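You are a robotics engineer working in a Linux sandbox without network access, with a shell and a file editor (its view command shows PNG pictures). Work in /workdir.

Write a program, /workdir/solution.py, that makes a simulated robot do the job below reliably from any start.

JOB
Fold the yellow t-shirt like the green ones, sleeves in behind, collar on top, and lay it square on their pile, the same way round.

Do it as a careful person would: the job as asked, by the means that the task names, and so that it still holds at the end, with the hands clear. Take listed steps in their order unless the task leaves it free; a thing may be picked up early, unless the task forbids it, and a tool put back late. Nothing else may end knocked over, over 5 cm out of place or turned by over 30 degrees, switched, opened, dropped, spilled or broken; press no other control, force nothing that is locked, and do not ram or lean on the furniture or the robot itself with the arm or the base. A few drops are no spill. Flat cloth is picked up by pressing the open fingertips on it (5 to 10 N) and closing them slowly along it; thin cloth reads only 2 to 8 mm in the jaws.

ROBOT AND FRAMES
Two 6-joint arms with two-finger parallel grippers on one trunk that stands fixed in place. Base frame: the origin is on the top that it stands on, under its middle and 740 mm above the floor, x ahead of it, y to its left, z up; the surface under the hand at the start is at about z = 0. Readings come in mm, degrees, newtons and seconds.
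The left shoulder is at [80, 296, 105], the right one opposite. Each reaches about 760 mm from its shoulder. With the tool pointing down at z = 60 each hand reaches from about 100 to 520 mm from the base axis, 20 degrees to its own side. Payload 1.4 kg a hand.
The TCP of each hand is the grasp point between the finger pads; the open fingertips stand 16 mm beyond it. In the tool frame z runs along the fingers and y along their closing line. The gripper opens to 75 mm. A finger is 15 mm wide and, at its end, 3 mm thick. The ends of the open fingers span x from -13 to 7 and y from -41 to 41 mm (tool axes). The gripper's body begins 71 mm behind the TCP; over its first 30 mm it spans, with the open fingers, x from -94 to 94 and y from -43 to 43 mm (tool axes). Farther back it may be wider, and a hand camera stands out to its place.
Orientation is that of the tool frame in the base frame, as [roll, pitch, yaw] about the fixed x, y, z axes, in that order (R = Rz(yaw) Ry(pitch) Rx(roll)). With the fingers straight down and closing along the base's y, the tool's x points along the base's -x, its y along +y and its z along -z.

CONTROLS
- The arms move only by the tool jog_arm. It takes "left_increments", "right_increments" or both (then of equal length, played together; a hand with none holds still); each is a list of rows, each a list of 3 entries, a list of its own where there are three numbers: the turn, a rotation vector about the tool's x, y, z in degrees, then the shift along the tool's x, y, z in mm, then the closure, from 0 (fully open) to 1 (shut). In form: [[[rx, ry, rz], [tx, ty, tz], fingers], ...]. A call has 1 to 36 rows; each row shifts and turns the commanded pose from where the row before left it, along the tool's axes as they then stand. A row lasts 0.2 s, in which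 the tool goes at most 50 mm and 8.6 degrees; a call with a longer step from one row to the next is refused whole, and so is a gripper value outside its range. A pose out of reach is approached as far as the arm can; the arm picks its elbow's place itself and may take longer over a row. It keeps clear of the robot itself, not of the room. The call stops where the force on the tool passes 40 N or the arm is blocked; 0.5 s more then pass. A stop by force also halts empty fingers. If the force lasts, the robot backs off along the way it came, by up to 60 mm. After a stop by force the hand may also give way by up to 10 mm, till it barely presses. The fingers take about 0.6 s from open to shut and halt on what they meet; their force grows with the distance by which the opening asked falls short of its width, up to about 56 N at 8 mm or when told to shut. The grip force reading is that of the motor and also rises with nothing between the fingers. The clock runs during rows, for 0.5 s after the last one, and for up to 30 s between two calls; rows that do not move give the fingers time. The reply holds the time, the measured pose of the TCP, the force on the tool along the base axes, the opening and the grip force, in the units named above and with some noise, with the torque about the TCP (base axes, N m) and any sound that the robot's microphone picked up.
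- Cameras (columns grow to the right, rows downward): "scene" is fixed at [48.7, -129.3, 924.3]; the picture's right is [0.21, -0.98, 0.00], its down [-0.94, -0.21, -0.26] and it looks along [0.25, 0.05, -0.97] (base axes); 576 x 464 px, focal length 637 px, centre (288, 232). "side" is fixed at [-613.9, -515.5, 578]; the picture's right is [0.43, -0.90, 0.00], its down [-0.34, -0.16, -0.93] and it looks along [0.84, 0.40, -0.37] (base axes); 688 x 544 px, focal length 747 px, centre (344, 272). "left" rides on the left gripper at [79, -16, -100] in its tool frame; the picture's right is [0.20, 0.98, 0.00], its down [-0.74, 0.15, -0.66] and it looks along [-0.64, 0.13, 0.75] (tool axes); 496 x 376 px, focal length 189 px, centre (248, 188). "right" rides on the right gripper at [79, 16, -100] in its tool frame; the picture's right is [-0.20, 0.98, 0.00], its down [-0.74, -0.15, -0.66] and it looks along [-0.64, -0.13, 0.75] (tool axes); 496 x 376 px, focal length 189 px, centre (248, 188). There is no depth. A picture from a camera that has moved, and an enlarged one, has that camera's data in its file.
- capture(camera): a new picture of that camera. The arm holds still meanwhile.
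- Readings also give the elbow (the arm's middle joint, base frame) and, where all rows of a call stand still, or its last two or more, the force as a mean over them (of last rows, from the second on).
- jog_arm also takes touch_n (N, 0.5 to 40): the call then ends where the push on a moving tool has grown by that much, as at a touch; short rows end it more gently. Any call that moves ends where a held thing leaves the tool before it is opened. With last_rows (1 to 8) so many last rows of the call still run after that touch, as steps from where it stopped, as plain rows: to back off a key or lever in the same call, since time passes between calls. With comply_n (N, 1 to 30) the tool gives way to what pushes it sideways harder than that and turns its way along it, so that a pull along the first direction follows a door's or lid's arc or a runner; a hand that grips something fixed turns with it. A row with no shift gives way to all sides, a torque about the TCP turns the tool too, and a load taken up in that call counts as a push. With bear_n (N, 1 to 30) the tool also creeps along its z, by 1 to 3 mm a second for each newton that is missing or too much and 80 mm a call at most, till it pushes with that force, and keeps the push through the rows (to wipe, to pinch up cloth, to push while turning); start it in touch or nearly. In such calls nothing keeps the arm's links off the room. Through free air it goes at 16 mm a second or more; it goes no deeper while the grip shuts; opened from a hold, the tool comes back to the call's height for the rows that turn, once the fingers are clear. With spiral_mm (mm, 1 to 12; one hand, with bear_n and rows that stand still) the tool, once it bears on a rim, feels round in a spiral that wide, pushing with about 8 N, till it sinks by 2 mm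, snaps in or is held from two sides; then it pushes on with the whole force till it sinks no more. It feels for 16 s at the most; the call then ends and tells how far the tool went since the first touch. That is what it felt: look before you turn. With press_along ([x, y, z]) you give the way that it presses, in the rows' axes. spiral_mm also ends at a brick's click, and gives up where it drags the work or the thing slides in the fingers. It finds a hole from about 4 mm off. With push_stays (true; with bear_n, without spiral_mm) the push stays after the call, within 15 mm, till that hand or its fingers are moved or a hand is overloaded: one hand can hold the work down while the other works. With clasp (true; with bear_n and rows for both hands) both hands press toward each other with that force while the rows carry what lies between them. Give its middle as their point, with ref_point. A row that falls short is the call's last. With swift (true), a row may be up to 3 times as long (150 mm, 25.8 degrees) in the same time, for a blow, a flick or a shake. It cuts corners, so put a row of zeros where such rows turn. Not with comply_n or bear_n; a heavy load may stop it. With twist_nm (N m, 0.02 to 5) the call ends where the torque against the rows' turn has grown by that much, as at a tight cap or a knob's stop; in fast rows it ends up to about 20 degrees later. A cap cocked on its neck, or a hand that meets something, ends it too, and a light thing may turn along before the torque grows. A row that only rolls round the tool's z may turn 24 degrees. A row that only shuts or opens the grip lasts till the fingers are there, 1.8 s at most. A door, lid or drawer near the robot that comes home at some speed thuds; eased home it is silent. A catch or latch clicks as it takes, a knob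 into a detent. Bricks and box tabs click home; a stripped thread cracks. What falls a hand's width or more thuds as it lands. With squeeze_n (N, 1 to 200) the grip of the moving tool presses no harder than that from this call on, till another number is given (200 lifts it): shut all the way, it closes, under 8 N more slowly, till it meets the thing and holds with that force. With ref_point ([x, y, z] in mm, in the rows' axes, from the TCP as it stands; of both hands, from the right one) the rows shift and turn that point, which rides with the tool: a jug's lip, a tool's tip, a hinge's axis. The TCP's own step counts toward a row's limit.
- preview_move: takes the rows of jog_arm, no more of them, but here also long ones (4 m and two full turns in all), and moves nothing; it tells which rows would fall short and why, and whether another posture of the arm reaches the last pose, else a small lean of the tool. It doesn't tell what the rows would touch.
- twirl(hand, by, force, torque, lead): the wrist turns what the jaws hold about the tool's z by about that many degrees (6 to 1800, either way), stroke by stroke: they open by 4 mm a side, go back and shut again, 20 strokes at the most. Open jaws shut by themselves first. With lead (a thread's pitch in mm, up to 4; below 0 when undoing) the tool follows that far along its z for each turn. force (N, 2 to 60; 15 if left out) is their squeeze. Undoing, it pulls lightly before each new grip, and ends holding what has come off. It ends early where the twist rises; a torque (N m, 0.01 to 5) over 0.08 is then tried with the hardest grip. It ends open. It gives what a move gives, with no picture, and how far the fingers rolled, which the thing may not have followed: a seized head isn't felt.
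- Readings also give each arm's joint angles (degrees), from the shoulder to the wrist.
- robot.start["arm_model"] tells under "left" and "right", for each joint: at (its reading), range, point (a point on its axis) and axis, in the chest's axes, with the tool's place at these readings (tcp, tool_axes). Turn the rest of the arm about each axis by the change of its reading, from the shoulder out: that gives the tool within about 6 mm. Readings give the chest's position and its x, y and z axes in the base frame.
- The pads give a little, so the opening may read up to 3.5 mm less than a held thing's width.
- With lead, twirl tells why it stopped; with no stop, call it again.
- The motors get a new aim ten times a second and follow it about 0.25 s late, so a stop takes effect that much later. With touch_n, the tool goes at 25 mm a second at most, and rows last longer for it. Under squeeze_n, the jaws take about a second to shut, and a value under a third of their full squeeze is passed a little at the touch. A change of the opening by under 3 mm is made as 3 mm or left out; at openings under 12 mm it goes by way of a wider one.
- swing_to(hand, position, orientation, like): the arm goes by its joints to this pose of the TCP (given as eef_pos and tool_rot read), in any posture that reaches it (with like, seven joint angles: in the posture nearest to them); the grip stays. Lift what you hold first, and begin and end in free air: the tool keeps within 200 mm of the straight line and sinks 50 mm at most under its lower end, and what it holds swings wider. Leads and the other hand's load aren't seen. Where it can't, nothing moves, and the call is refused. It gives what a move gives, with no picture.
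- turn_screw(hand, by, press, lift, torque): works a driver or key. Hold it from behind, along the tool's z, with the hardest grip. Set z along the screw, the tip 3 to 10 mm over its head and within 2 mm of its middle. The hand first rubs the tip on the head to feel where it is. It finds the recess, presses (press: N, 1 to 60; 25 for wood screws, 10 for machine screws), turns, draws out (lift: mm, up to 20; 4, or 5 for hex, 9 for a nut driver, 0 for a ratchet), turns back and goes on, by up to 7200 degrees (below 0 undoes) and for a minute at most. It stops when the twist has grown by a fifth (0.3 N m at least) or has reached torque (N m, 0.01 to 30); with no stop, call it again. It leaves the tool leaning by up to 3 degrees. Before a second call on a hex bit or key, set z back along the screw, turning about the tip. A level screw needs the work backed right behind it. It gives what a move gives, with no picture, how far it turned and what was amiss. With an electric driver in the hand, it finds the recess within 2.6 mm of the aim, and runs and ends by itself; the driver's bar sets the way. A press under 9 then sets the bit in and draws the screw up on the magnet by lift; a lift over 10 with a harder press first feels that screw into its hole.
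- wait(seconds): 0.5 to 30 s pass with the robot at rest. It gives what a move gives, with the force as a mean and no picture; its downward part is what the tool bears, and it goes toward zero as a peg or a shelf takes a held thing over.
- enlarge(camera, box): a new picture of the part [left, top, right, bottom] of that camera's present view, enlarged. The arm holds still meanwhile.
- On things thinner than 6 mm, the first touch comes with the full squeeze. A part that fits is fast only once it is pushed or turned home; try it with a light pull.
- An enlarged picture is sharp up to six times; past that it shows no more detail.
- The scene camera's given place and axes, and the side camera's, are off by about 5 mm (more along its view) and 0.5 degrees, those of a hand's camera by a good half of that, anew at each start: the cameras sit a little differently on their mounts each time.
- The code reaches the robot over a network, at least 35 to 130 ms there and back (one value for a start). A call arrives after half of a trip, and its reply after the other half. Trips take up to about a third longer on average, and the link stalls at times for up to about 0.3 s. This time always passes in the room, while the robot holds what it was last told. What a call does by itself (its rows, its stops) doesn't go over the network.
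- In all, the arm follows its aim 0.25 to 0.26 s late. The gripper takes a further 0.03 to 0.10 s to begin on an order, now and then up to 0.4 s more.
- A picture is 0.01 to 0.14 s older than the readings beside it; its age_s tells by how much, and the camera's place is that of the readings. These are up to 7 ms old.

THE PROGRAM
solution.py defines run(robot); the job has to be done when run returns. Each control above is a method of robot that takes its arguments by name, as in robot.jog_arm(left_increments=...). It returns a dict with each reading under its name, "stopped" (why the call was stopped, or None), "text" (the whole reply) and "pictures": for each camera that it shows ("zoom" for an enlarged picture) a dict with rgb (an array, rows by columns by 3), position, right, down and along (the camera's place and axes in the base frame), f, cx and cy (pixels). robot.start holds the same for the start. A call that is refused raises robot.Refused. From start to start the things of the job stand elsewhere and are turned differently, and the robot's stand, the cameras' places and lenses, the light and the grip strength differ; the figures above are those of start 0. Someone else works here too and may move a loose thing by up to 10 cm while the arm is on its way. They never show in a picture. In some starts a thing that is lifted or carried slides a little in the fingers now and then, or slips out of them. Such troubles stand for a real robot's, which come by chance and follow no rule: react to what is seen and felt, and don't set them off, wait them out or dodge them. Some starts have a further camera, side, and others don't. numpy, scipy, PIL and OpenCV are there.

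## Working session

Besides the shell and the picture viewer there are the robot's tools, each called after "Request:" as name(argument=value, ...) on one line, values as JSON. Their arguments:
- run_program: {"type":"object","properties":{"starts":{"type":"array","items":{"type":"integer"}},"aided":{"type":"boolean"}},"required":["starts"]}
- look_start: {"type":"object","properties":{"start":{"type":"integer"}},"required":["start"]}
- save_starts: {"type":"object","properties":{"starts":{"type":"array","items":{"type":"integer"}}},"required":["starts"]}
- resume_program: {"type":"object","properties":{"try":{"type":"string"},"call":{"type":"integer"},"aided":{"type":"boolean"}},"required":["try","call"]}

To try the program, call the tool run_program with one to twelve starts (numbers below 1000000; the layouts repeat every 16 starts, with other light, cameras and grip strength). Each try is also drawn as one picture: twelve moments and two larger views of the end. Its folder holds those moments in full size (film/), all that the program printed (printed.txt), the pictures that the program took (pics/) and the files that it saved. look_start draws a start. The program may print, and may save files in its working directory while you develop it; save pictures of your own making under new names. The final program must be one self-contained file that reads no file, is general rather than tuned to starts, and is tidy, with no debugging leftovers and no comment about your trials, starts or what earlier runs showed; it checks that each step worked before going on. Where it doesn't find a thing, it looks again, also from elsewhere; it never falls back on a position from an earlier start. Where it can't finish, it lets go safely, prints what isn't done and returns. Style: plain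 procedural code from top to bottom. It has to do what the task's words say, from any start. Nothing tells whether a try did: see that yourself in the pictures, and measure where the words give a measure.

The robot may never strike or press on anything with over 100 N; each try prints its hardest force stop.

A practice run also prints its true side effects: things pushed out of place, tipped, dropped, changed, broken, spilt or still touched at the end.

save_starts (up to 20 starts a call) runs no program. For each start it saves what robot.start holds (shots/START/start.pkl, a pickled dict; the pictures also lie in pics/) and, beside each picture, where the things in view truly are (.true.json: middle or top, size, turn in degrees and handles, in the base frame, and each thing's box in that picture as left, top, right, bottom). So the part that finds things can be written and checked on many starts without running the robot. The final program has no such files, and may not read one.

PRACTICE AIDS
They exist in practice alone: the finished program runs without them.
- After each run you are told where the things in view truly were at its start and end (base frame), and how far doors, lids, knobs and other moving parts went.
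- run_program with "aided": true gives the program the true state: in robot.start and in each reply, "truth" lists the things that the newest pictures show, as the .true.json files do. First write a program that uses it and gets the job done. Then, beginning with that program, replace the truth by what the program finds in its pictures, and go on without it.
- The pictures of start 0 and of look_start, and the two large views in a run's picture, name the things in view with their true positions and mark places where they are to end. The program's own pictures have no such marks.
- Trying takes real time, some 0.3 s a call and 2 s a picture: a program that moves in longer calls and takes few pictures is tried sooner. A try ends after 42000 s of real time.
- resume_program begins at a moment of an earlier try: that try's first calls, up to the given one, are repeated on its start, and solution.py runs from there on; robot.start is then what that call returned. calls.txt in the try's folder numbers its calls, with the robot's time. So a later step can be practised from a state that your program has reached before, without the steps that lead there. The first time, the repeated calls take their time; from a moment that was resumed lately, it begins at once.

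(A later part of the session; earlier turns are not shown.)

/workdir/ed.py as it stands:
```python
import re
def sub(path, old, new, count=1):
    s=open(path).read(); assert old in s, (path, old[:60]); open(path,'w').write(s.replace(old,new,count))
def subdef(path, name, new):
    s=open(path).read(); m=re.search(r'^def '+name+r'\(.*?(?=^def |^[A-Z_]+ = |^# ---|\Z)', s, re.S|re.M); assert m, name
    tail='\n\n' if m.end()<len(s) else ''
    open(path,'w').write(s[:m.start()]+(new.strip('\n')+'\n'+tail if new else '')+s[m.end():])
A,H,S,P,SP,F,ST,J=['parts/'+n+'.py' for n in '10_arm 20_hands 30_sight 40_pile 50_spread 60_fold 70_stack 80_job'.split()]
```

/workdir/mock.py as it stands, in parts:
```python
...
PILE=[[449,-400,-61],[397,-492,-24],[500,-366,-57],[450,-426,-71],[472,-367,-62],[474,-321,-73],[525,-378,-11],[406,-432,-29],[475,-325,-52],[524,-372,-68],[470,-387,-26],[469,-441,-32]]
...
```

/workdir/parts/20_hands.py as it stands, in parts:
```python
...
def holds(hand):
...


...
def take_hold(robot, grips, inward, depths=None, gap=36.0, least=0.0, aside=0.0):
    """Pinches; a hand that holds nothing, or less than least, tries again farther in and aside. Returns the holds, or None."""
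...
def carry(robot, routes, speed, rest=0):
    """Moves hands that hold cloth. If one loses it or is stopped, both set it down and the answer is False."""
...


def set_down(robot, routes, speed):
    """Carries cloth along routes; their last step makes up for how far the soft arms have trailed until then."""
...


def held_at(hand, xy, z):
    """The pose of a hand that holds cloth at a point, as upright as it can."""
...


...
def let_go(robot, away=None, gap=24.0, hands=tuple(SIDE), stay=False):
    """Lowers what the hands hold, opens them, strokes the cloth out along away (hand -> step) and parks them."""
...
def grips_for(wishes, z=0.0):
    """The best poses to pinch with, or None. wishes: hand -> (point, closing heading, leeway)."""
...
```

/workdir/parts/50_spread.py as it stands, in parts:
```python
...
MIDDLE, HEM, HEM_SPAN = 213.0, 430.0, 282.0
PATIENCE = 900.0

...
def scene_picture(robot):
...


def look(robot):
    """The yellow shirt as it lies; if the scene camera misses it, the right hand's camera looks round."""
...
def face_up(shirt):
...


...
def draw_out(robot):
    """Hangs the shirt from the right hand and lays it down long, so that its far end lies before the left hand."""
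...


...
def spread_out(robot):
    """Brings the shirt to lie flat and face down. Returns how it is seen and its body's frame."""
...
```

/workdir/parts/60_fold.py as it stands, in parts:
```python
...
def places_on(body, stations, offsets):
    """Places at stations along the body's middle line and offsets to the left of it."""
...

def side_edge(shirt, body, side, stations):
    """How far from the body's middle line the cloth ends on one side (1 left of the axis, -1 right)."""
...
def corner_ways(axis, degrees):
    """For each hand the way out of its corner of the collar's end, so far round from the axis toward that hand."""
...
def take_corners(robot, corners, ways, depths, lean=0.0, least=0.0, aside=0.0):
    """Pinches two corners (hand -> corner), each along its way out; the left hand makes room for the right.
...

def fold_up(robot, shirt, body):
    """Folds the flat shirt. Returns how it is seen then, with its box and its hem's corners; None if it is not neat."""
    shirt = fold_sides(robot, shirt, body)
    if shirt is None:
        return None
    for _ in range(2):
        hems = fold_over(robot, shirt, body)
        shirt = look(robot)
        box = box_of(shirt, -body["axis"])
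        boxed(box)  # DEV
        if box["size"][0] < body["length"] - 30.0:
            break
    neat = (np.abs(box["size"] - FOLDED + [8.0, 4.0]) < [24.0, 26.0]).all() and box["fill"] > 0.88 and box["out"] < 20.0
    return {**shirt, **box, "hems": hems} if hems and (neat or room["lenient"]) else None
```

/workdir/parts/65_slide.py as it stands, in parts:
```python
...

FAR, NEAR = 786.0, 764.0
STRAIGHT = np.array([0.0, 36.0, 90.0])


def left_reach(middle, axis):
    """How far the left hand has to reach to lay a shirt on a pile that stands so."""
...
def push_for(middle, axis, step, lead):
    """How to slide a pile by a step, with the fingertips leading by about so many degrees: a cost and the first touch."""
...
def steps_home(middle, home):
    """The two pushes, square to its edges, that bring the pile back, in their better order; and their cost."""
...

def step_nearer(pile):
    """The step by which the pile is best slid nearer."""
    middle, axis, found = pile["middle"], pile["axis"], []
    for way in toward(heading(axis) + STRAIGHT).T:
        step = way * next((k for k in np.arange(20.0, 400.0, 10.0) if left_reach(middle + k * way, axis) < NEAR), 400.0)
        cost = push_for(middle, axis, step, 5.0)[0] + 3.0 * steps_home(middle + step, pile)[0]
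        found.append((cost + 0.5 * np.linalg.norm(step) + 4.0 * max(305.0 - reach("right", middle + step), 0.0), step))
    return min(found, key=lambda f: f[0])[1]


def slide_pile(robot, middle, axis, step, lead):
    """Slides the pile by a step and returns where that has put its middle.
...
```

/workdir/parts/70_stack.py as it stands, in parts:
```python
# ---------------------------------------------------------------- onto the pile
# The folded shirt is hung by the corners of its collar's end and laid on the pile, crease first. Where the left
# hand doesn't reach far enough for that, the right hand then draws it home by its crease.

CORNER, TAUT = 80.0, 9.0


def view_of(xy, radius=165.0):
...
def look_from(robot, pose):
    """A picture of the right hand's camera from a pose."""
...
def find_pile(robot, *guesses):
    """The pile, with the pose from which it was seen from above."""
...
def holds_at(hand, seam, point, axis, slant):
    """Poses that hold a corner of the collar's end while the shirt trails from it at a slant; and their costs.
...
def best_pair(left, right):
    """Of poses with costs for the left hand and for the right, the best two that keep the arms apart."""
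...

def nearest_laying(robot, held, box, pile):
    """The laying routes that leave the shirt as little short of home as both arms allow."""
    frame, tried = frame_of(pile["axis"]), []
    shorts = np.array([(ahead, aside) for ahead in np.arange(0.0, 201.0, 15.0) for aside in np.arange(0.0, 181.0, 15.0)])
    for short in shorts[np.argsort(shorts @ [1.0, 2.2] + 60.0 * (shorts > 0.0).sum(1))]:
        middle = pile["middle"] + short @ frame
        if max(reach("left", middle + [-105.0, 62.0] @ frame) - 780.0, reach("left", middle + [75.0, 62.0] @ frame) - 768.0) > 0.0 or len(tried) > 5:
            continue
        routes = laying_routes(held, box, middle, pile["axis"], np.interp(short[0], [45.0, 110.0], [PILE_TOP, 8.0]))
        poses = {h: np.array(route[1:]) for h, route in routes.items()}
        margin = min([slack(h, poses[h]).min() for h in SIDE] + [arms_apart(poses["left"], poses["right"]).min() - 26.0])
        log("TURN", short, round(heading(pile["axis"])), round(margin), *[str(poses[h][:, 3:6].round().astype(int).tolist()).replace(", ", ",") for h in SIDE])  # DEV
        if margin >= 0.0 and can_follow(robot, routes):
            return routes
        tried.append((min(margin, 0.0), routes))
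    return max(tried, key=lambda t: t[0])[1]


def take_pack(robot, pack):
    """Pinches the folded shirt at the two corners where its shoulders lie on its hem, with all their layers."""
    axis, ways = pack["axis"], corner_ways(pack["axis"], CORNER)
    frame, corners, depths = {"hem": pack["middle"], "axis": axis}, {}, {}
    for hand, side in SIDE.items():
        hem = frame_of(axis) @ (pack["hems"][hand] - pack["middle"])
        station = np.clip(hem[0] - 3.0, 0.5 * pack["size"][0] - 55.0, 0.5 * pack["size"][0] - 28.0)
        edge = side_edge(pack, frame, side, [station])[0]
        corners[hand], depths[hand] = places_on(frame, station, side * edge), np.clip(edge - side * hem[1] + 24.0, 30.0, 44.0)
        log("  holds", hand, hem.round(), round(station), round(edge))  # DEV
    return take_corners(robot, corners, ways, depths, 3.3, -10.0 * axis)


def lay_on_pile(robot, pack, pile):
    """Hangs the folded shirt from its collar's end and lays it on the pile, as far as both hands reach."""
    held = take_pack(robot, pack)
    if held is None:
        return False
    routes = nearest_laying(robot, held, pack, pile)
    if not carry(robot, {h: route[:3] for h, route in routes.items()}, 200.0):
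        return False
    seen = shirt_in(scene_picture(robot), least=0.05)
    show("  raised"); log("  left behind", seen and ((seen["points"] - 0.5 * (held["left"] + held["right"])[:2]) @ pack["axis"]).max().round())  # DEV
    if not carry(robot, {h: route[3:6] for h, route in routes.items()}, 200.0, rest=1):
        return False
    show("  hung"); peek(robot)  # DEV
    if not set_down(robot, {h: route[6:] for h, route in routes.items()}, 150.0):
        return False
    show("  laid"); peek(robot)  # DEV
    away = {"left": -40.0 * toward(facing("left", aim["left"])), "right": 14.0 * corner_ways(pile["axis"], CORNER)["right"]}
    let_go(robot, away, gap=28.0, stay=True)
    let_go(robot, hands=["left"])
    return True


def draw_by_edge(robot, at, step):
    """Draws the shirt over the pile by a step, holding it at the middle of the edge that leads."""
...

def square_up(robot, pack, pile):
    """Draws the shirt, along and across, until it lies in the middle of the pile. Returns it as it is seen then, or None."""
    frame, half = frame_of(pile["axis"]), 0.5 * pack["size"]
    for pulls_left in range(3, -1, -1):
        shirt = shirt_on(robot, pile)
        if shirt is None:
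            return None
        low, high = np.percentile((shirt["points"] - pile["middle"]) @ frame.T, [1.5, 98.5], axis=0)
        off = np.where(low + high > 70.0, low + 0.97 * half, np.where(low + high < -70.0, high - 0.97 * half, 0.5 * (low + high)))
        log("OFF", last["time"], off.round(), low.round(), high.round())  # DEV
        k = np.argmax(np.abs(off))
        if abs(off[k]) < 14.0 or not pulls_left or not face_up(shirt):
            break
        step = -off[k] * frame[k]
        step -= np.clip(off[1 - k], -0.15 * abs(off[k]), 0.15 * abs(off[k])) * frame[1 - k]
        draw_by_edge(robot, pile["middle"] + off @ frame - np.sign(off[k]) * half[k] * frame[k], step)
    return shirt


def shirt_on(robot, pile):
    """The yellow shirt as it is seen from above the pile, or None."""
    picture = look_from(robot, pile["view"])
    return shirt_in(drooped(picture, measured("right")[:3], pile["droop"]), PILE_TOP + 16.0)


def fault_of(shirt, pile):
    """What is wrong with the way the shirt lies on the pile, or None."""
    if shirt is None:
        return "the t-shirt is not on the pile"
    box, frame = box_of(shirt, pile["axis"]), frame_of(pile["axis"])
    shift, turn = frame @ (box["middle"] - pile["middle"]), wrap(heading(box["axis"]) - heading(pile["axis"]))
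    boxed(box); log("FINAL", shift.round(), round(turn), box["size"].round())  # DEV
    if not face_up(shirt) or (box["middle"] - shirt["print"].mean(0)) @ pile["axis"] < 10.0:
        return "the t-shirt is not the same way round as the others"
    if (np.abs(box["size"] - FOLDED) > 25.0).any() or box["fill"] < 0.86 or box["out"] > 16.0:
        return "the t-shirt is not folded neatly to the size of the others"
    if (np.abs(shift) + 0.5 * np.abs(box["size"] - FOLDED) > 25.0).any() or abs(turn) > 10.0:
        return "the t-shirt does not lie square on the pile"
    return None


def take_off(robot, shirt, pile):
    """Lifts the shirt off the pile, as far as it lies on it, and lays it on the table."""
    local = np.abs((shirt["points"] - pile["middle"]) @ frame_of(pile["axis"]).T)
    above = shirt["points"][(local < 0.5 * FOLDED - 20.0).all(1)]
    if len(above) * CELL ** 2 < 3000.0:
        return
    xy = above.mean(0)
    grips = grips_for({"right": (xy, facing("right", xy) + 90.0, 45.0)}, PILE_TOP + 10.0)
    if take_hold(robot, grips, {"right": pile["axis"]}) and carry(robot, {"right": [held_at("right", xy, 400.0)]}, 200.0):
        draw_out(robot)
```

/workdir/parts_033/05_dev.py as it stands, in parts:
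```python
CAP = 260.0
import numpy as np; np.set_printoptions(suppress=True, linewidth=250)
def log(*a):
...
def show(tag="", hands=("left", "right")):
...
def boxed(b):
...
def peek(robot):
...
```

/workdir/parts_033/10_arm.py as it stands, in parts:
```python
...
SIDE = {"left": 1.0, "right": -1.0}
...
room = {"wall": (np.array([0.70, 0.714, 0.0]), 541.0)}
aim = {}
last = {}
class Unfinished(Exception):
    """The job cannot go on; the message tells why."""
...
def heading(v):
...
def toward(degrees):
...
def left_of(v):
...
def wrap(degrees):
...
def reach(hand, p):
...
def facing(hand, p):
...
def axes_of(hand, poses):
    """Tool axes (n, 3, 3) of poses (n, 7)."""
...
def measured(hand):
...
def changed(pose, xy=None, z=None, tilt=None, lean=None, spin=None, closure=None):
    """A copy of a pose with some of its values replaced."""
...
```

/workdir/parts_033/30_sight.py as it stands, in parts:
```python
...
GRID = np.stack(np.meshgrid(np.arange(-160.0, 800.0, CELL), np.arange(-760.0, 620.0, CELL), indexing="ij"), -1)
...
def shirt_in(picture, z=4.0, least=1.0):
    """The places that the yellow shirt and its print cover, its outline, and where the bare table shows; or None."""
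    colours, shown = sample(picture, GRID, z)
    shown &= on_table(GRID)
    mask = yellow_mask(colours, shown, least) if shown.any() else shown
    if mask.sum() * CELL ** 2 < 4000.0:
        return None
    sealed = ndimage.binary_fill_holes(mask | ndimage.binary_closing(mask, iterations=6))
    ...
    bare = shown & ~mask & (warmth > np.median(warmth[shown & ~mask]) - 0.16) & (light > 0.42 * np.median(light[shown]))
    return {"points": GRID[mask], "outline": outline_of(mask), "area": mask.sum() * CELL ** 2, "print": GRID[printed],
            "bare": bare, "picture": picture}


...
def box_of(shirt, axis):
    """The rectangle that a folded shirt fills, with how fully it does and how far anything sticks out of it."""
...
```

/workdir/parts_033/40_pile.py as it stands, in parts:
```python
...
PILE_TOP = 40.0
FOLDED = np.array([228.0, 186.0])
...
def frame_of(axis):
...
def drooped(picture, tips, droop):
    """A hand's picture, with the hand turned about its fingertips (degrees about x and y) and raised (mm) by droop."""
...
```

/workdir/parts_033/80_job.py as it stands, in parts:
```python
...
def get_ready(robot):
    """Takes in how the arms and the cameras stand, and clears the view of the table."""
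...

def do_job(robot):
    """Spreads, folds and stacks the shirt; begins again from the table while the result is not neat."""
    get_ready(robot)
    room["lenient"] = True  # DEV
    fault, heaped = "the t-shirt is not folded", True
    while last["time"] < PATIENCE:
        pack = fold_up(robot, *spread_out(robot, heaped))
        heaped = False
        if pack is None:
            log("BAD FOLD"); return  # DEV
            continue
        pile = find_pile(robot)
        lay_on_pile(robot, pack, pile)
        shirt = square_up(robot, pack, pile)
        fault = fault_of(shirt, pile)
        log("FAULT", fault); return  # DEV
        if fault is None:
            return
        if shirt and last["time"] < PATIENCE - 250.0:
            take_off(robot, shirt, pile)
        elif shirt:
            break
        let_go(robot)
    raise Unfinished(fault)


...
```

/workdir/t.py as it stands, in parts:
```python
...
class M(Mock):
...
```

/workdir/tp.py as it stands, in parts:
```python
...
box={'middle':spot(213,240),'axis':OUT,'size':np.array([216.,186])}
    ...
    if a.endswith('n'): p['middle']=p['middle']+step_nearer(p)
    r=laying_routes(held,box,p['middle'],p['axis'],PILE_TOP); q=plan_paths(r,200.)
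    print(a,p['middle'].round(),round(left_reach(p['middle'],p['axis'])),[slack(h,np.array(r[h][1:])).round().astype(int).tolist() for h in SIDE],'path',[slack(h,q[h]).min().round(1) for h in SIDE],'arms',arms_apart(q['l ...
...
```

View /workdir/v/a.png

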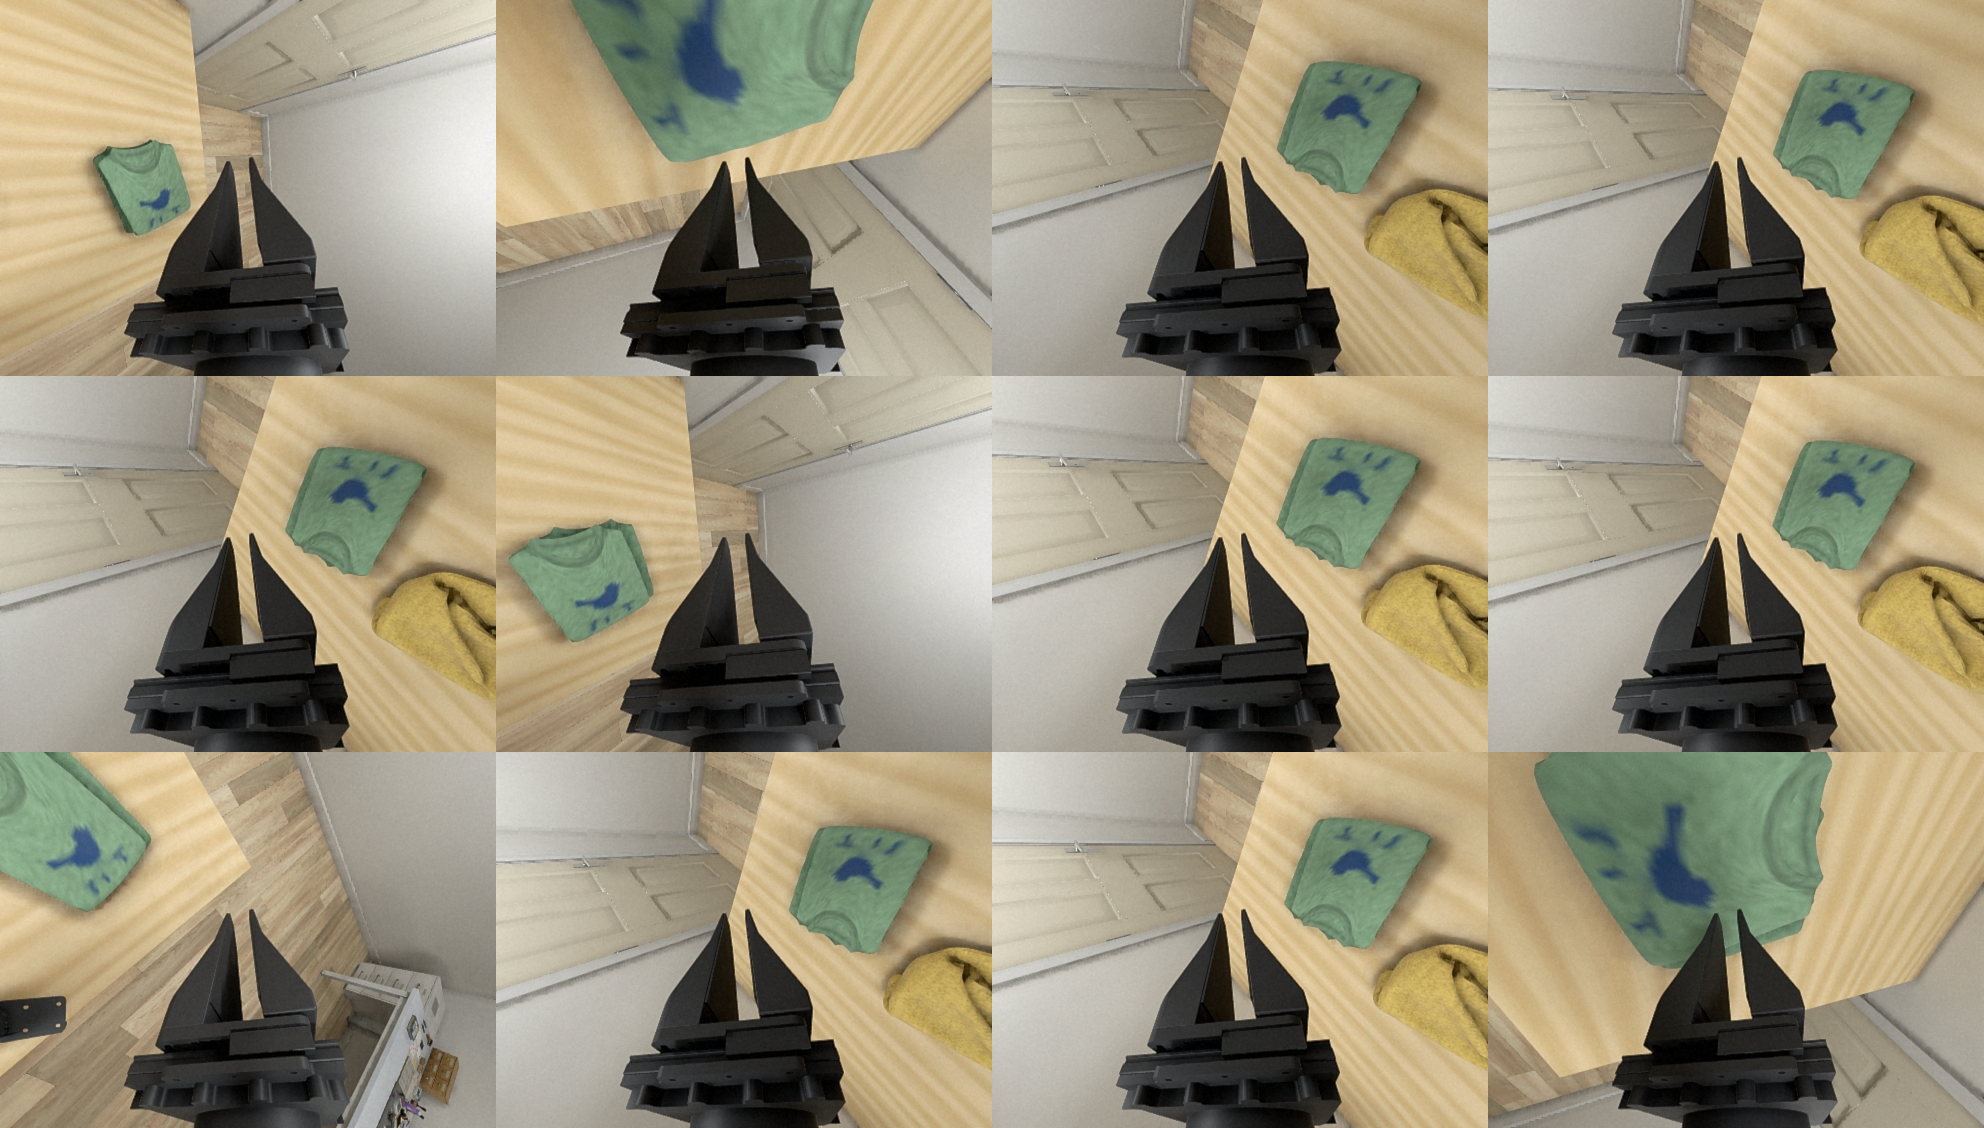

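```bash
cd /workdir && python - <<'E'
from ed import *
SL='parts/65_slide.py'
sub(SL,'''FAR, NEAR = 786.0, 764.0
STRAIGHT = np.array([0.0, 36.0, 90.0])
''','''FAR, NEAR = 786.0, 764.0
DIAGONAL = 36.0
''')
subdef(SL,'step_nearer','''
def step_nearer(pile):
    """The step along its diagonal that brings the pile within the left hand's reach."""
    way = toward(heading(pile["axis"]) + DIAGONAL)
    return way * next((k for k in np.arange(20.0, 250.0, 10.0) if left_reach(pile["middle"] + k * way, pile["axis"]) < NEAR), 250.0)
''')

s=open(ST).read()
s=s.replace('''# The folded shirt is hung by the corners of its collar's end and laid on the pile, crease first. Where the left
# hand doesn't reach far enough for that, the right hand then draws it home by its crease.
''','''# The folded shirt is hung by the corners of its collar's end and laid on the pile, crease first.
''')
open(ST,'w').write(s)
subdef(ST,'nearest_laying','')
subdef(A,'can_follow','')
subdef(ST,'laying_routes','''
def laying_routes(held, box, pile):
    """Routes that hang the folded shirt from its collar's end, and lay it on the pile, crease first."""
    middle, axis = pile["middle"], pile["axis"]
    places = {h: frame_of(box["axis"]) @ (hold[:2] - box["middle"]) + [0.0, TAUT * SIDE[h]] for h, hold in held.items()}
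    length = 0.5 * (box["size"][0] + places["left"][0] + places["right"][0])
    turn, low, high = wrap(heading(axis) - heading(box["axis"])), PILE_TOP + 30.0, PILE_TOP + length + 25.0
    ways = corner_ways(box["axis"], CORNER)
    seams = {h: -SIDE[h] * left_of(ways[h]) @ axes_of(h, hold)[0, :2] for h, hold in held.items()}

    def step(at, way, back, z, slant):
        return best_pair(*(holds_at(h, seams[h], [*(at + (places[h] - [back, 0.0]) @ frame_of(way)), z], way, slant) for h in SIDE))

    pairs = [{"left": aim["left"], "right": changed(held["right"], z=24.0)}, step(box["middle"], box["axis"], 35.0, 100.0, 45.0),
             step(box["middle"], box["axis"], 120.0, 175.0, 0.0)]
    pairs += [step((1.0 - s) * box["middle"] + s * middle, toward(heading(box["axis"]) + s * turn), back, high, 0.0)
              for s, back in ((0.0, 150.0), (0.5, 150.0), (1.0, length + 6.0))]
    pairs += [step(middle, axis, share * length, low + rise * (high - low), slant)
              for share, rise, slant in ((1.01, 0.82, 0.0), (0.57, 0.52, 25.0), (0.19, 0.16, 60.0), (0.0, 0.0, 80.0))]
    return {h: [pair[h] for pair in pairs] for h in SIDE}
''')
subdef(ST,'take_pack','''
def take_pack(robot, pack, farther):
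    """Pinches the folded shirt at the two corners where its shoulders lie on its hem, with all their layers."""
    axis, ways = pack["axis"], corner_ways(pack["axis"], CORNER)
    frame, corners, depths = {"hem": pack["middle"], "axis": axis}, {}, {}
    for hand, side in SIDE.items():
        hem = frame_of(axis) @ (pack["hems"][hand] - pack["middle"])
        station = np.clip(hem[0] - 3.0, 0.5 * pack["size"][0] - 55.0, 0.5 * pack["size"][0] - 28.0) - farther
        edge = side_edge(pack, frame, side, [station])[0]
        corners[hand], depths[hand] = places_on(frame, station, side * edge), np.clip(edge - side * hem[1] + 32.0, 36.0, 52.0)
        log("  holds", hand, hem.round(), round(station), round(edge))  # DEV
    return take_corners(robot, corners, ways, depths, 18.0, 3.3, -10.0 * axis)


def lift_pack(robot, pack, pile):
    """Raises the folded shirt by its collar's end. Returns the rest of its way to the pile, or None.

    If its hem stays behind on the table, the shoulders are laid back on it and it is taken anew."""
    for farther in (0.0, 10.0, 20.0):
        held = take_pack(robot, pack, farther)
        routes = held and laying_routes(held, pack, pile)
        if held and carry(robot, {h: route[:3] for h, route in routes.items()}, 200.0):
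            seen = shirt_in(scene_picture(robot), least=0.05)
            behind = seen and ((seen["points"] - 0.5 * (held["left"] + held["right"])[:2]) @ pack["axis"]).max()
            show("  raised"); log("  left behind", behind)  # DEV
            if seen is None or behind < 18.0:
                return {h: route[3:] for h, route in routes.items()}
            lows = {h: changed(hold, z=32.0, tilt=routes[h][1][3]) for h, hold in held.items()}
            set_down(robot, {h: [routes[h][1], changed(low, z=50.0), low] for h, low in lows.items()}, 150.0)
            let_go(robot, {h: 22.0 * way for h, way in corner_ways(pack["axis"], CORNER).items()})
        shirt = look(robot)
        pack = {**pack, **shirt, **box_of(shirt, pack["axis"])}
        boxed(pack)  # DEV
        if not is_neat(pack):
            break
    return None
''')
subdef(ST,'lay_on_pile','''
def lay_on_pile(robot, pack, pile):
    """Carries the folded shirt to the pile and lays it down there. False if the hands lose it or get no hold."""
    routes = lift_pack(robot, pack, pile)
    if routes is None or not carry(robot, {h: route[:3] for h, route in routes.items()}, 200.0, rest=1):
        return False
    show("  hung"); peek(robot)  # DEV
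    if not set_down(robot, {h: route[3:] for h, route in routes.items()}, 150.0):
        return False
    show("  laid"); peek(robot)  # DEV
    away = {"left": -40.0 * toward(facing("left", aim["left"])), "right": 14.0 * corner_ways(pile["axis"], CORNER)["right"]}
    let_go(robot, away, gap=28.0, stay=True)
    let_go(robot, hands=["left"])
    return True
''')
subdef(ST,'square_up','''
def square_up(robot, pile):
    """Draws a shirt that lies neatly on the pile, but off its middle, into place. Returns it as it is seen then, or None."""
    frame = frame_of(pile["axis"])
    for pulls_left in (2, 1, 0):
        shirt = shirt_on(robot, pile)
        if fault_of(shirt, pile) != OFF_MIDDLE or not pulls_left:
            return shirt
        off = frame @ (shirt["middle"] - pile["middle"])
        k = np.argmax(np.abs(off))
        step = -off[k] * frame[k] - np.clip(off[1 - k], -0.15 * abs(off[k]), 0.15 * abs(off[k])) * frame[1 - k]
        log("OFF", last["time"], off.round())  # DEV
        draw_by_edge(robot, shirt["middle"] - np.sign(off[k]) * 0.5 * shirt["size"][k] * frame[k], step)
''')
subdef(ST,'shirt_on','''
def shirt_on(robot, pile):
    """The yellow shirt with its box, as it is seen from above the pile; or None."""
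    picture = look_from(robot, pile["view"])
    shirt = shirt_in(drooped(picture, measured("right")[:3], pile["droop"]), PILE_TOP + 16.0)
    return shirt and {**shirt, **box_of(shirt, pile["axis"])}
''')
subdef(ST,'fault_of','''
def fault_of(shirt, pile):
    """What is wrong with the way the shirt lies on the pile, or None."""
    if shirt is None or np.linalg.norm(shirt["middle"] - pile["middle"]) > 100.0:
        return "the t-shirt is not on the pile"
    shift, excess = frame_of(pile["axis"]) @ (shirt["middle"] - pile["middle"]), np.abs(shirt["size"] - FOLDED)
    boxed(shirt); log("FINAL", shift.round(), round(wrap(heading(shirt["axis"]) - heading(pile["axis"]))), shirt["size"].round())  # DEV
    if not face_up(shirt) or (shirt["middle"] - shirt["print"].mean(0)) @ pile["axis"] < 10.0:
        return "the t-shirt is not the same way round as the others"
    if (excess > 25.0).any() or shirt["fill"] < 0.86 or shirt["out"] > 16.0:
        return "the t-shirt is not folded neatly to the size of the others"
    if abs(wrap(heading(shirt["axis"]) - heading(pile["axis"]))) > 10.0:
        return "the t-shirt lies askew on the pile"
    return OFF_MIDDLE if (np.abs(shift) + 0.5 * excess > 25.0).any() else None
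''')
subdef(ST,'take_off','''
def take_off(robot, shirt, pile):
    """Lifts the shirt off the pile, as far as it lies on it, and draws it out on the table."""
    local = (shirt["points"] - pile["middle"]) @ frame_of(pile["axis"]).T
    inside = ndimage.binary_erosion(shirt["mask"], iterations=10)[shirt["mask"]]
    above = inside & (np.abs(local) < 0.5 * FOLDED - 35.0).all(1)
    if above.any():
        xy = shirt["points"][above][np.argmax(local[above] @ [1.0, -1.0])]
        grips = grips_for({"right": (xy, facing("right", xy) + 90.0, 45.0)}, PILE_TOP + 10.0)
        if take_hold(robot, grips, {"right": -pile["axis"]}) and carry(robot, {"right": [held_at("right", xy, 400.0)]}, 200.0):
            draw_out(robot)


def put_back(robot, middle, home, offset=None):
    """Slides the pile from middle back to its home. Returns where its middle is then, and the shirt as it is seen there.

    offset is how far the shirt lies from the pile's middle, if it lies neatly on it; then it shows where the pile is."""
    shirt = None
    for _ in range(2):
        for step in steps_home(middle, home)[1]:
            log("STEP", step.round())  # DEV
            middle = slide_pile(robot, middle, home["axis"], step, 20.0)
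        shirt = shirt_on(robot, home)
        if shirt and offset is not None:
            middle = shirt["middle"] - offset
        log("BACK", last["time"], (middle - home["middle"]).round())  # DEV
        if np.linalg.norm(middle - home["middle"]) < 28.0:
            break
    return middle, shirt


def stack_up(robot, pack):
    """Puts the folded shirt on the pile. Returns what is wrong then or None, and the shirt and the pile as they are seen."""
    home = pile = find_pile(robot)
    middle, offset = home["middle"], None
    try:
        for _ in range(3):
            if left_reach(middle, pile["axis"]) > FAR:
                log("STEP", step_nearer(pile).round())  # DEV
                middle = slide_pile(robot, middle, pile["axis"], step_nearer(pile), 5.0)
                pile = find_pile(robot, middle)
                middle = pile["middle"]
        let_go(robot)
        lay_on_pile(robot, pack, pile)
        shirt = square_up(robot, pile)
        fault = fault_of(shirt, pile)
        offset = None if fault else shirt["middle"] - middle
    finally:
        if np.linalg.norm(middle - home["middle"]) > 14.0:
            middle, shirt = put_back(robot, middle, home, offset)
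            pile = {**home, "middle": middle}
    if np.linalg.norm(middle - home["middle"]) > 45.0:
        raise Unfinished("the pile is not back in its place")
    return fault or fault_of(shirt, pile), shirt, pile
''')
sub(ST,'CORNER, TAUT = 80.0, 9.0\n','CORNER, TAUT = 80.0, 9.0\nOFF_MIDDLE = "the t-shirt does not lie square on the pile"\n')
sub(S,'return {"points": GRID[mask], "outline"','return {"mask": mask, "points": GRID[mask], "outline"')
sub(F,'''    neat = (np.abs(box["size"] - FOLDED + [8.0, 4.0]) < [24.0, 26.0]).all() and box["fill"] > 0.88 and box["out"] < 20.0
    return {**shirt, **box, "hems": hems} if hems and (neat or room["lenient"]) else None''','''    return {**shirt, **box, "hems": hems} if hems and is_neat(box) else None''')
sub(F,'def fold_up(','''def is_neat(box):
    """Whether a shirt that lies folded on the table is of about the right size and square."""
    return (np.abs(box["size"] - FOLDED + [8.0, 4.0]) < [24.0, 26.0]).all() and box["fill"] > 0.88 and box["out"] < 20.0


def fold_up(''')
subdef(J,'do_job','''
def do_job(robot):
    """Spreads, folds and stacks the shirt; begins again from the table while the result is not neat."""
    get_ready(robot)
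    fault = "the t-shirt is not folded"
    while last["time"] < PATIENCE:
        pack = fold_up(robot, *spread_out(robot))
        if pack is None:
            log("BAD FOLD", last["time"])  # DEV
            continue
        fault, shirt, pile = stack_up(robot, pack)
        log("FAULT", last["time"], fault)  # DEV
        if fault is None:
            return
        if last["time"] > PATIENCE - 250.0:
            break
        if shirt:
            take_off(robot, shirt, pile)
        if not holds("right"):
            let_go(robot)
    raise Unfinished(fault)
''')
sub('tp.py',"laying_routes(held,box,p['middle'],p['axis'],PILE_TOP)","laying_routes(held,box,p)")
E
python tq.py; python tp.py 1n 6n 7n 10n 11n 13n 3 9 15 2>&1 | sed 's/np.float64//g' | cut -c1-200
```

```text
1 895 [ 368. -355.]  | 140@36 c38 [424,-620] lead -20 dz 6 | 82@-90 c0 [274,-313] lead 15 dz -0 | 113@-180 c24 [494,-275] lead -5 dz -3
3 780 [ 479. -385.]  | 50@36 c2 [375,-533] lead 5 dz 0 | 40@-180 c113 [596,-345] lead -35 dz -3 | 29@-90 c1 [407,-301] lead 15 dz -0
6 860 [ 483. -287.]  | 100@36 c137 [580,-497] lead -36 dz 11 | 81@-180 c33 [506,-166] lead -15 dz -3 | 59@-90 c0 [366,-347] lead 15 dz 0
7 830 [ 397. -363.]  | 70@36 c21 [422,-562] lead -15 dz 0 | 57@180 c13 [458,-254] lead 5 dz -3 | 41@-90 c5 [280,-362] lead 10 dz -0
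9 777 [ 556. -321.]  | 60@36 c2 [454,-483] lead 5 dz -0 | 35@-90 c2 [517,-226] lead 15 dz -0 | 49@180 c934 [684,-307] lead -26 dz 14
10 815 [ 460. -328.]  | 60@36 c39 [493,-516] lead -20 dz 6 | 49@-180 c33 [514,-216] lead -15 dz -3 | 35@-90 c0 [346,-326] lead 15 dz 0
11 852 [ 462. -341.]  | 100@36 c50 [478,-572] lead -20 dz 8 | 81@-180 c40 [528,-236] lead -15 dz -6 | 59@-90 c0 [332,-355] lead 15 dz 0
13 909 [ 464. -369.]  | 160@36 c82 [439,-659] lead -25 dz 11 | 129@-180 c49 [545,-275] lead -20 dz -6 | 94@-90 c0 [301,-399] lead 15 dz 0
{'left': [320.0, 96.0, 4.0, 17.0, -5.0, -74.0, 1.0], 'right': [394.0, 24.0, 4.0, 13.0, 19.0, -9.0, 1.0]} [71.87972931] [15.68578512]
1n [ 368. -355.] 755 [[11, 23, 36, 34, 8, 4, 33, 35, 8], [34, 4, 3, 2, 3, 2, 3, 4, 4]] path [(6.7), (0.4)] arms 28.0 37 [763, 760, 707, 664, 643]
6n [ 483. -287.] 760 [[11, 23, 36, 34, 1, 4, 3, 15, 6], [34, 4, 3, 2, 4, 5, 3, 8, 3]] path [(3.5), (0.3)] arms 38.0 37 [768, 764, 710, 665, 643]
7n [ 397. -363.] 761 [[11, 23, 36, 38, 3, 3, 32, 25, 16], [34, 4, 3, 1, 2, 2, 2, 5, 5]] path [(4.0), (0.5)] arms 39.0 36 [768, 765, 718, 681, 664]
10n [ 460. -328.] 756 [[11, 23, 36, 43, 4, 2, 2, 24, 19], [34, 4, 3, 1, 5, 2, 4, 2, 8]] path [(4.0), (0.7)] arms 43.0 37 [763, 760, 716, 681, 665]
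11n [ 462. -341.] 757 [[11, 23, 36, 43, 3, 2, 8, 36, 23], [34, 4, 3, 3, 5, 2, 4, 2, 6]] path [(3.1), (0.1)] arms 68.0 36 [763, 761, 722, 693, 680]
13n [ 464. -369.] 764 [[11, 23, 36, 49, 1, 3, 7, 5, 30], [34, 4, 3, 2, 5, 2, 3, 7, 12]] path [(2.5), (1.0)] arms 71.0 36 [769, 767, 737, 717, 708]
3 [ 450. -426.] 780 [[11, 23, 36, 64, 2, 15, 4, 4, 3], [34, 4, 3, 4, 4, 1, 1, 6, 5]] path [(3.3), (0.6)] arms 77.0 35 [753, 753, 759, 768, 775]
9 [ 524. -372.] 777 [[11, 23, 36, 69, 5, 3, 4, 5, 1], [34, 4, 3, 3, 6, 2, 4, 17, 2]] path [(1.0), (0.7)] arms 75.0 34 [739, 739, 749, 763, 772]
15 [ 479. -364.] 767 [[11, 23, 36, 49, 3, 2, 1, 18, 28], [34, 4, 3, 3, 5, 2, 1, 3, 1]] path [(2.6), (0.9)] arms 71.0 36 [773, 771, 741, 721, 712]
```

```bash
cd /workdir && python - <<'E'
from ed import *
SL='parts/65_slide.py'
sub(SL,'''FAR, NEAR = 786.0, 764.0
DIAGONAL = 36.0
''','''FAR, NEAR = 794.0, 764.0
''')
subdef(SL,'step_nearer','''
def step_nearer(pile):
    """The step that brings the pile within the left hand's reach: along its diagonal, or else across, which shears it more."""
    middle, axis, found = pile["middle"], pile["axis"], []
    for degrees, cost in ((36.0, 0.0), (90.0, 150.0)):
        way = toward(heading(axis) + degrees)
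        step = way * next((k for k in np.arange(20.0, 250.0, 10.0) if left_reach(middle + k * way, axis) < NEAR), 250.0)
        cost += push_for(middle, axis, step, 5.0)[0] + 3.0 * steps_home(middle + step, pile)[0]
        found.append((cost + 0.5 * np.linalg.norm(step), step))
    return min(found, key=lambda f: f[0])[1]
''')
sub(ST,'''    middle, axis = pile["middle"], pile["axis"]
    places =''','''    axis = pile["axis"]
    middle = pile["middle"] - max(left_reach(pile["middle"], axis) - 780.0, 0.0) * toward(facing("left", pile["middle"]))
    places =''')
sub('parts/05_dev.py','CAP = 260.0','CAP = 420.0')
sub(SP,'PATIENCE = 900.0','PATIENCE = 1200.0')
E
python tq.py | cut -c1-60; sh b.sh; cat mock.py; timeout 550 python t.py LOOK,BOX,STEP,slid,FINAL,FAULT,STOP,REACH,ARMS,UNFIN,BACK,left,OFF,BAD 0 1 2>&1 | cut -c1-200 | head -80
```

```text
1 895 [ 368. -355.]  | 140@36 c38 [424,-620] lead -20 dz 6 |
6 860 [ 483. -287.]  | 100@36 c137 [580,-497] lead -36 dz 11
7 830 [ 397. -363.]  | 70@36 c21 [422,-562] lead -15 dz 0 | 
10 815 [ 460. -328.]  | 60@36 c39 [493,-516] lead -20 dz 6 |
11 852 [ 462. -341.]  | 100@36 c50 [478,-572] lead -20 dz 8 
13 909 [ 464. -369.]  | 160@36 c82 [439,-659] lead -25 dz 11
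from util import load
import glob, pickle, sys, os, numpy as np
from scipy.spatial.transform import Rotation as Rot
PILE=[[449,-400,-61],[397,-492,-24],[500,-366,-57],[450,-426,-71],[472,-367,-62],[474,-321,-73],[525,-378,-11],[406,-432,-29],[475,-325,-52],[524,-372,-68],[470,-387,-26],[469,-441,-32]]
class Mock:
    class Refused(Exception): pass
    def __init__(s,i,truths=(),pics=()):
        s.pics=[load(p) if isinstance(p,str) else p for p in pics]
        s.start=pickle.load(open(f'/workdir/shots/{i}/start.pkl','rb')); s.start['truth']=[dict(name='green',centre=PILE[i][:2]+[31],yaw=PILE[i][2])]; s.r=dict(s.start); s.truths=list(truths)
        s.P={h:[np.array(s.r[h+'_eef_pos']),Rot.from_euler('xyz',s.r[h+'_tool_rot'],degrees=True)] for h in ('left','right')}
    def jog_arm(s,swift=False,**k):
        n=0
        for h in s.P:
            for t,sh,c in k.get(h+'_increments',[]):
                assert np.linalg.norm(t)<=(25.8 if swift else 8.6) and np.linalg.norm(sh)<=(150 if swift else 50),(t,sh)
                s.P[h][0]=s.P[h][0]+s.P[h][1].apply(sh); s.P[h][1]=s.P[h][1]*Rot.from_rotvec(t,degrees=True)
                s.r[h+'_finger_gap']=max(3,75*(1-c))
            n=max(n,len(k.get(h+'_increments',[])))
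            s.r[h+'_eef_pos']=list(s.P[h][0]+[0,0,max(0,3-(s.P[h][0]+s.P[h][1].apply([-3,0,16]))[2])]); s.r[h+'_tool_rot']=list(s.P[h][1].as_euler('xyz',degrees=True))
        assert 0<n<=36
        s.r['time']=round(s.r['time']+0.2*n+0.6,1); return dict(s.r)
    def preview_move(s,**k): return {}
    def wait(s,seconds): return dict(s.r)
    def swing_to(s,hand,position,orientation):
        s.P[hand]=[np.array(position),Rot.from_euler('xyz',orientation,degrees=True)]; s.r[hand+'_eef_pos']=list(position); s.r[hand+'_tool_rot']=list(orientation); return dict(s.r)
    def capture(s,camera):
        r=dict(s.r)
        if camera in s.P: r['pictures']={camera:hand_pic(s,camera)}
        if s.truths and camera=='scene':
            T=s.truths.pop(0); r['truth']=[dict(name='yellow',own_corners=T[:4],neck=T[4],lies_open=0,top_z=0)]
        return r
    def enlarge(s,camera,box):
        r=dict(s.r)
        if camera=='side': return r
        r['pictures']={'zoom':(s.pics.pop(0) if len(s.pics)>1 else s.pics[0]) if s.pics else s.start['pictures'][camera]}; return r
def test(i,truths,pics=(),path='/workdir/solution.py'):
    os.makedirs('/tmp/m',exist_ok=True); os.chdir('/tmp/m'); open('log.txt','w').close()
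    g={}; exec(open(path).read(),g); m=Mock(i,truths,pics); g['run'](m); print('T',m.r['time']); return open('log.txt').read()

def hand_pic(s,h):
    p=dict(s.start['pictures'][h]); R0=Rot.from_euler('xyz',s.start[h+'_tool_rot'],degrees=True); R=s.P[h][1]*R0.inv()
    p['position']=s.P[h][0]+R.apply(np.array(p['position'])-s.start[h+'_eef_pos'])
    for k in ('right','down','along'): p[k]=R.apply(p[k])
    p['rgb']=np.full_like(p['rgb'],120); return p
def Z(run,k=-1): return sorted(glob.glob(f'/workdir/runs/{run}/pics/*zoom.png'))[k]

import cv2
N=np.array([.7,.714]);TT=np.array([.714,-.7])
def syn(poly):
    from util import proj
    p=dict(position=np.array([300.,0,900]),right=np.array([0,-1.,0]),down=np.array([-1.,0,0]),along=np.array([0,0,-1.]),f=500,cx=350,cy=350)
    im=np.full((700,700,3),(215,180,130),np.uint8); cv2.fillPoly(im,[proj(p,[[*(t*TT+n*N),0] for t,n in poly]).astype(np.int32)],(200,170,70)); p['rgb']=im; return p
def rect(t0,t1,n0,n1): return syn([(t0,n0),(t1,n0),(t1,n1),(t0,n1)])
Traceback (most recent call last):
  File "/workdir/t.py", line 43, in <module>
    print('\n'.join(l[:250] for l in go(int(i)).split('\n') if any(k in l for k in sys.argv[1].split(','))))
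                                     ~~^^^^^^^^
  File "/workdir/t.py", line 40, in go
    g={}; exec(compile(open('/workdir/solution.py').read(),'solution.py','exec'),g); m=M(i); m.g=g; m.i=i; m.k=0; t=time.time(); g['run'](m); print('==',i,'T',m.r['time'],'cpu',round(time.time()-t,1))
                                                                                                                                 ~~~~~~~~^^^
  File "solution.py", line 1597, in run
    do_job(robot)
    ~~~~~~^^^^^^^
  File "solution.py", line 1578, in do_job
    pack = fold_up(robot, *spread_out(robot))
                           ~~~~~~~~~~^^^^^^^
  File "solution.py", line 1013, in spread_out
    shirt = look(robot)
  File "solution.py", line 837, in look
    shirt = shirt_in(scene_picture(robot))
                     ~~~~~~~~~~~~~^^^^^^^
  File "solution.py", line 831, in scene_picture
    told(reply)  # DEV
    ~~~~^^^^^^^
  File "solution.py", line 30, in told
    room["green", t["centre"][2] > 20] = t["centre"]; log("   green", t["centre"], t["yaw"] + 90, t["tilt"])
                                                                                                  ~^^^^^^^^
KeyError: 'tilt'
```

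```bash
cd /workdir && python - <<'E'
from ed import *
sub('mock.py',"yaw=PILE[i][2])]","yaw=PILE[i][2],tilt=0)]")
sub('t.py',"m=M(i); m.g=g;","""m=M(i); m.g=g
    f=g['slide_pile']
    def sl(robot,middle,*a):
        r=f(robot,middle,*a); PILE[i][0]+=r[0]-middle[0]; PILE[i][1]+=r[1]-middle[1]; return r
    g['slide_pile']=sl
   """)
E
sed -n 38,46p t.py; timeout 550 python t.py LOOK,BOX,STEP,slid,FINAL,FAULT,STOP,REACH,ARMS,UNFIN,BACK,left\ b,OFF,BAD 0 1 2>&1 | cut -c1-200 | head -80
```

```text
def go(i):
    os.makedirs(f'/tmp/m{i}',exist_ok=True); os.chdir(f'/tmp/m{i}'); open('log.txt','w').close()
    g={}; exec(compile(open('/workdir/solution.py').read(),'solution.py','exec'),g); m=M(i); m.g=g
    f=g['slide_pile']
    def sl(robot,middle,*a):
        r=f(robot,middle,*a); PILE[i][0]+=r[0]-middle[0]; PILE[i][1]+=r[1]-middle[1]; return r
    g['slide_pile']=sl
    m.i=i; m.k=0; t=time.time(); g['run'](m); print('==',i,'T',m.r['time'],'cpu',round(time.time()-t,1)); return open('log.txt').read()
if __name__=='__main__':
Not done: the pile of green t-shirts can't be seen
== 0 T 250.2 cpu 11.5
LOOK 2.4 area 30 print 0 []
LOOK 33.4 area 113 print 0 ['ends']
LOOK 52.0 area 137 print 0 ['ends', 'hem']
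BOX 110.0 [303.  15.] 43 [211. 176.] 1.0 7
  left behind -148.94502768506854
BOX 163.0 [ 444. -404.] 29 [203. 168.] 1.0 8
FINAL [-8.  3.] 0 [203. 168.]
BOX 163.0 [ 444. -404.] 29 [203. 168.] 1.0 8
FINAL [-8.  3.] 0 [203. 168.]
FAULT 163.0 the t-shirt is not folded neatly to the size of the others
LOOK 177.2 area 137 print 0 []
BOX 235.4 [303.  15.] 43 [211. 176.] 1.0 7
UNFINISHED the pile of green t-shirts can't be seen
The t-shirt lies folded on the pile.
== 1 T 212.6 cpu 7.8
LOOK 2.4 area 30 print 0 []
LOOK 31.2 area 98 print 0 ['ends']
LOOK 49.8 area 131 print 0 ['ends', 'hem']
ARMS 21.0 0 10 [[103, -80, 26, 34, 3, 8], [184, -167, 3, 0, 7, 48]]
BOX 107.6 [292.  18.] 45 [210. 177.] 1.0 8
STEP [-29. 137.]
  slid 140 of 140 front 10 lead -25 [ 403. -493.    3.]
  left behind -153.6394079753931
BOX 182.6 [ 366. -354.] 67 [204. 171.] 1.0 8
FINAL [-2.  5.] 1 [204. 171.]
BOX 182.6 [ 366. -354.] 67 [204. 171.] 1.0 8
FINAL [-2.  5.] 1 [204. 171.]
STEP [ 76. -34.]
  slid 84 of 84 front 0 lead 20 [ 354. -347.    6.]
STEP [ -46. -103.]
  slid 112 of 112 front 2 lead -5 [ 454. -376.    3.]
BACK 209.0 [4. 1.]
BOX 209.0 [ 401. -490.] 65 [203. 170.] 0.99 8
FINAL [-2.  5.] -1 [203. 170.]
FAULT 209.0 None
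```

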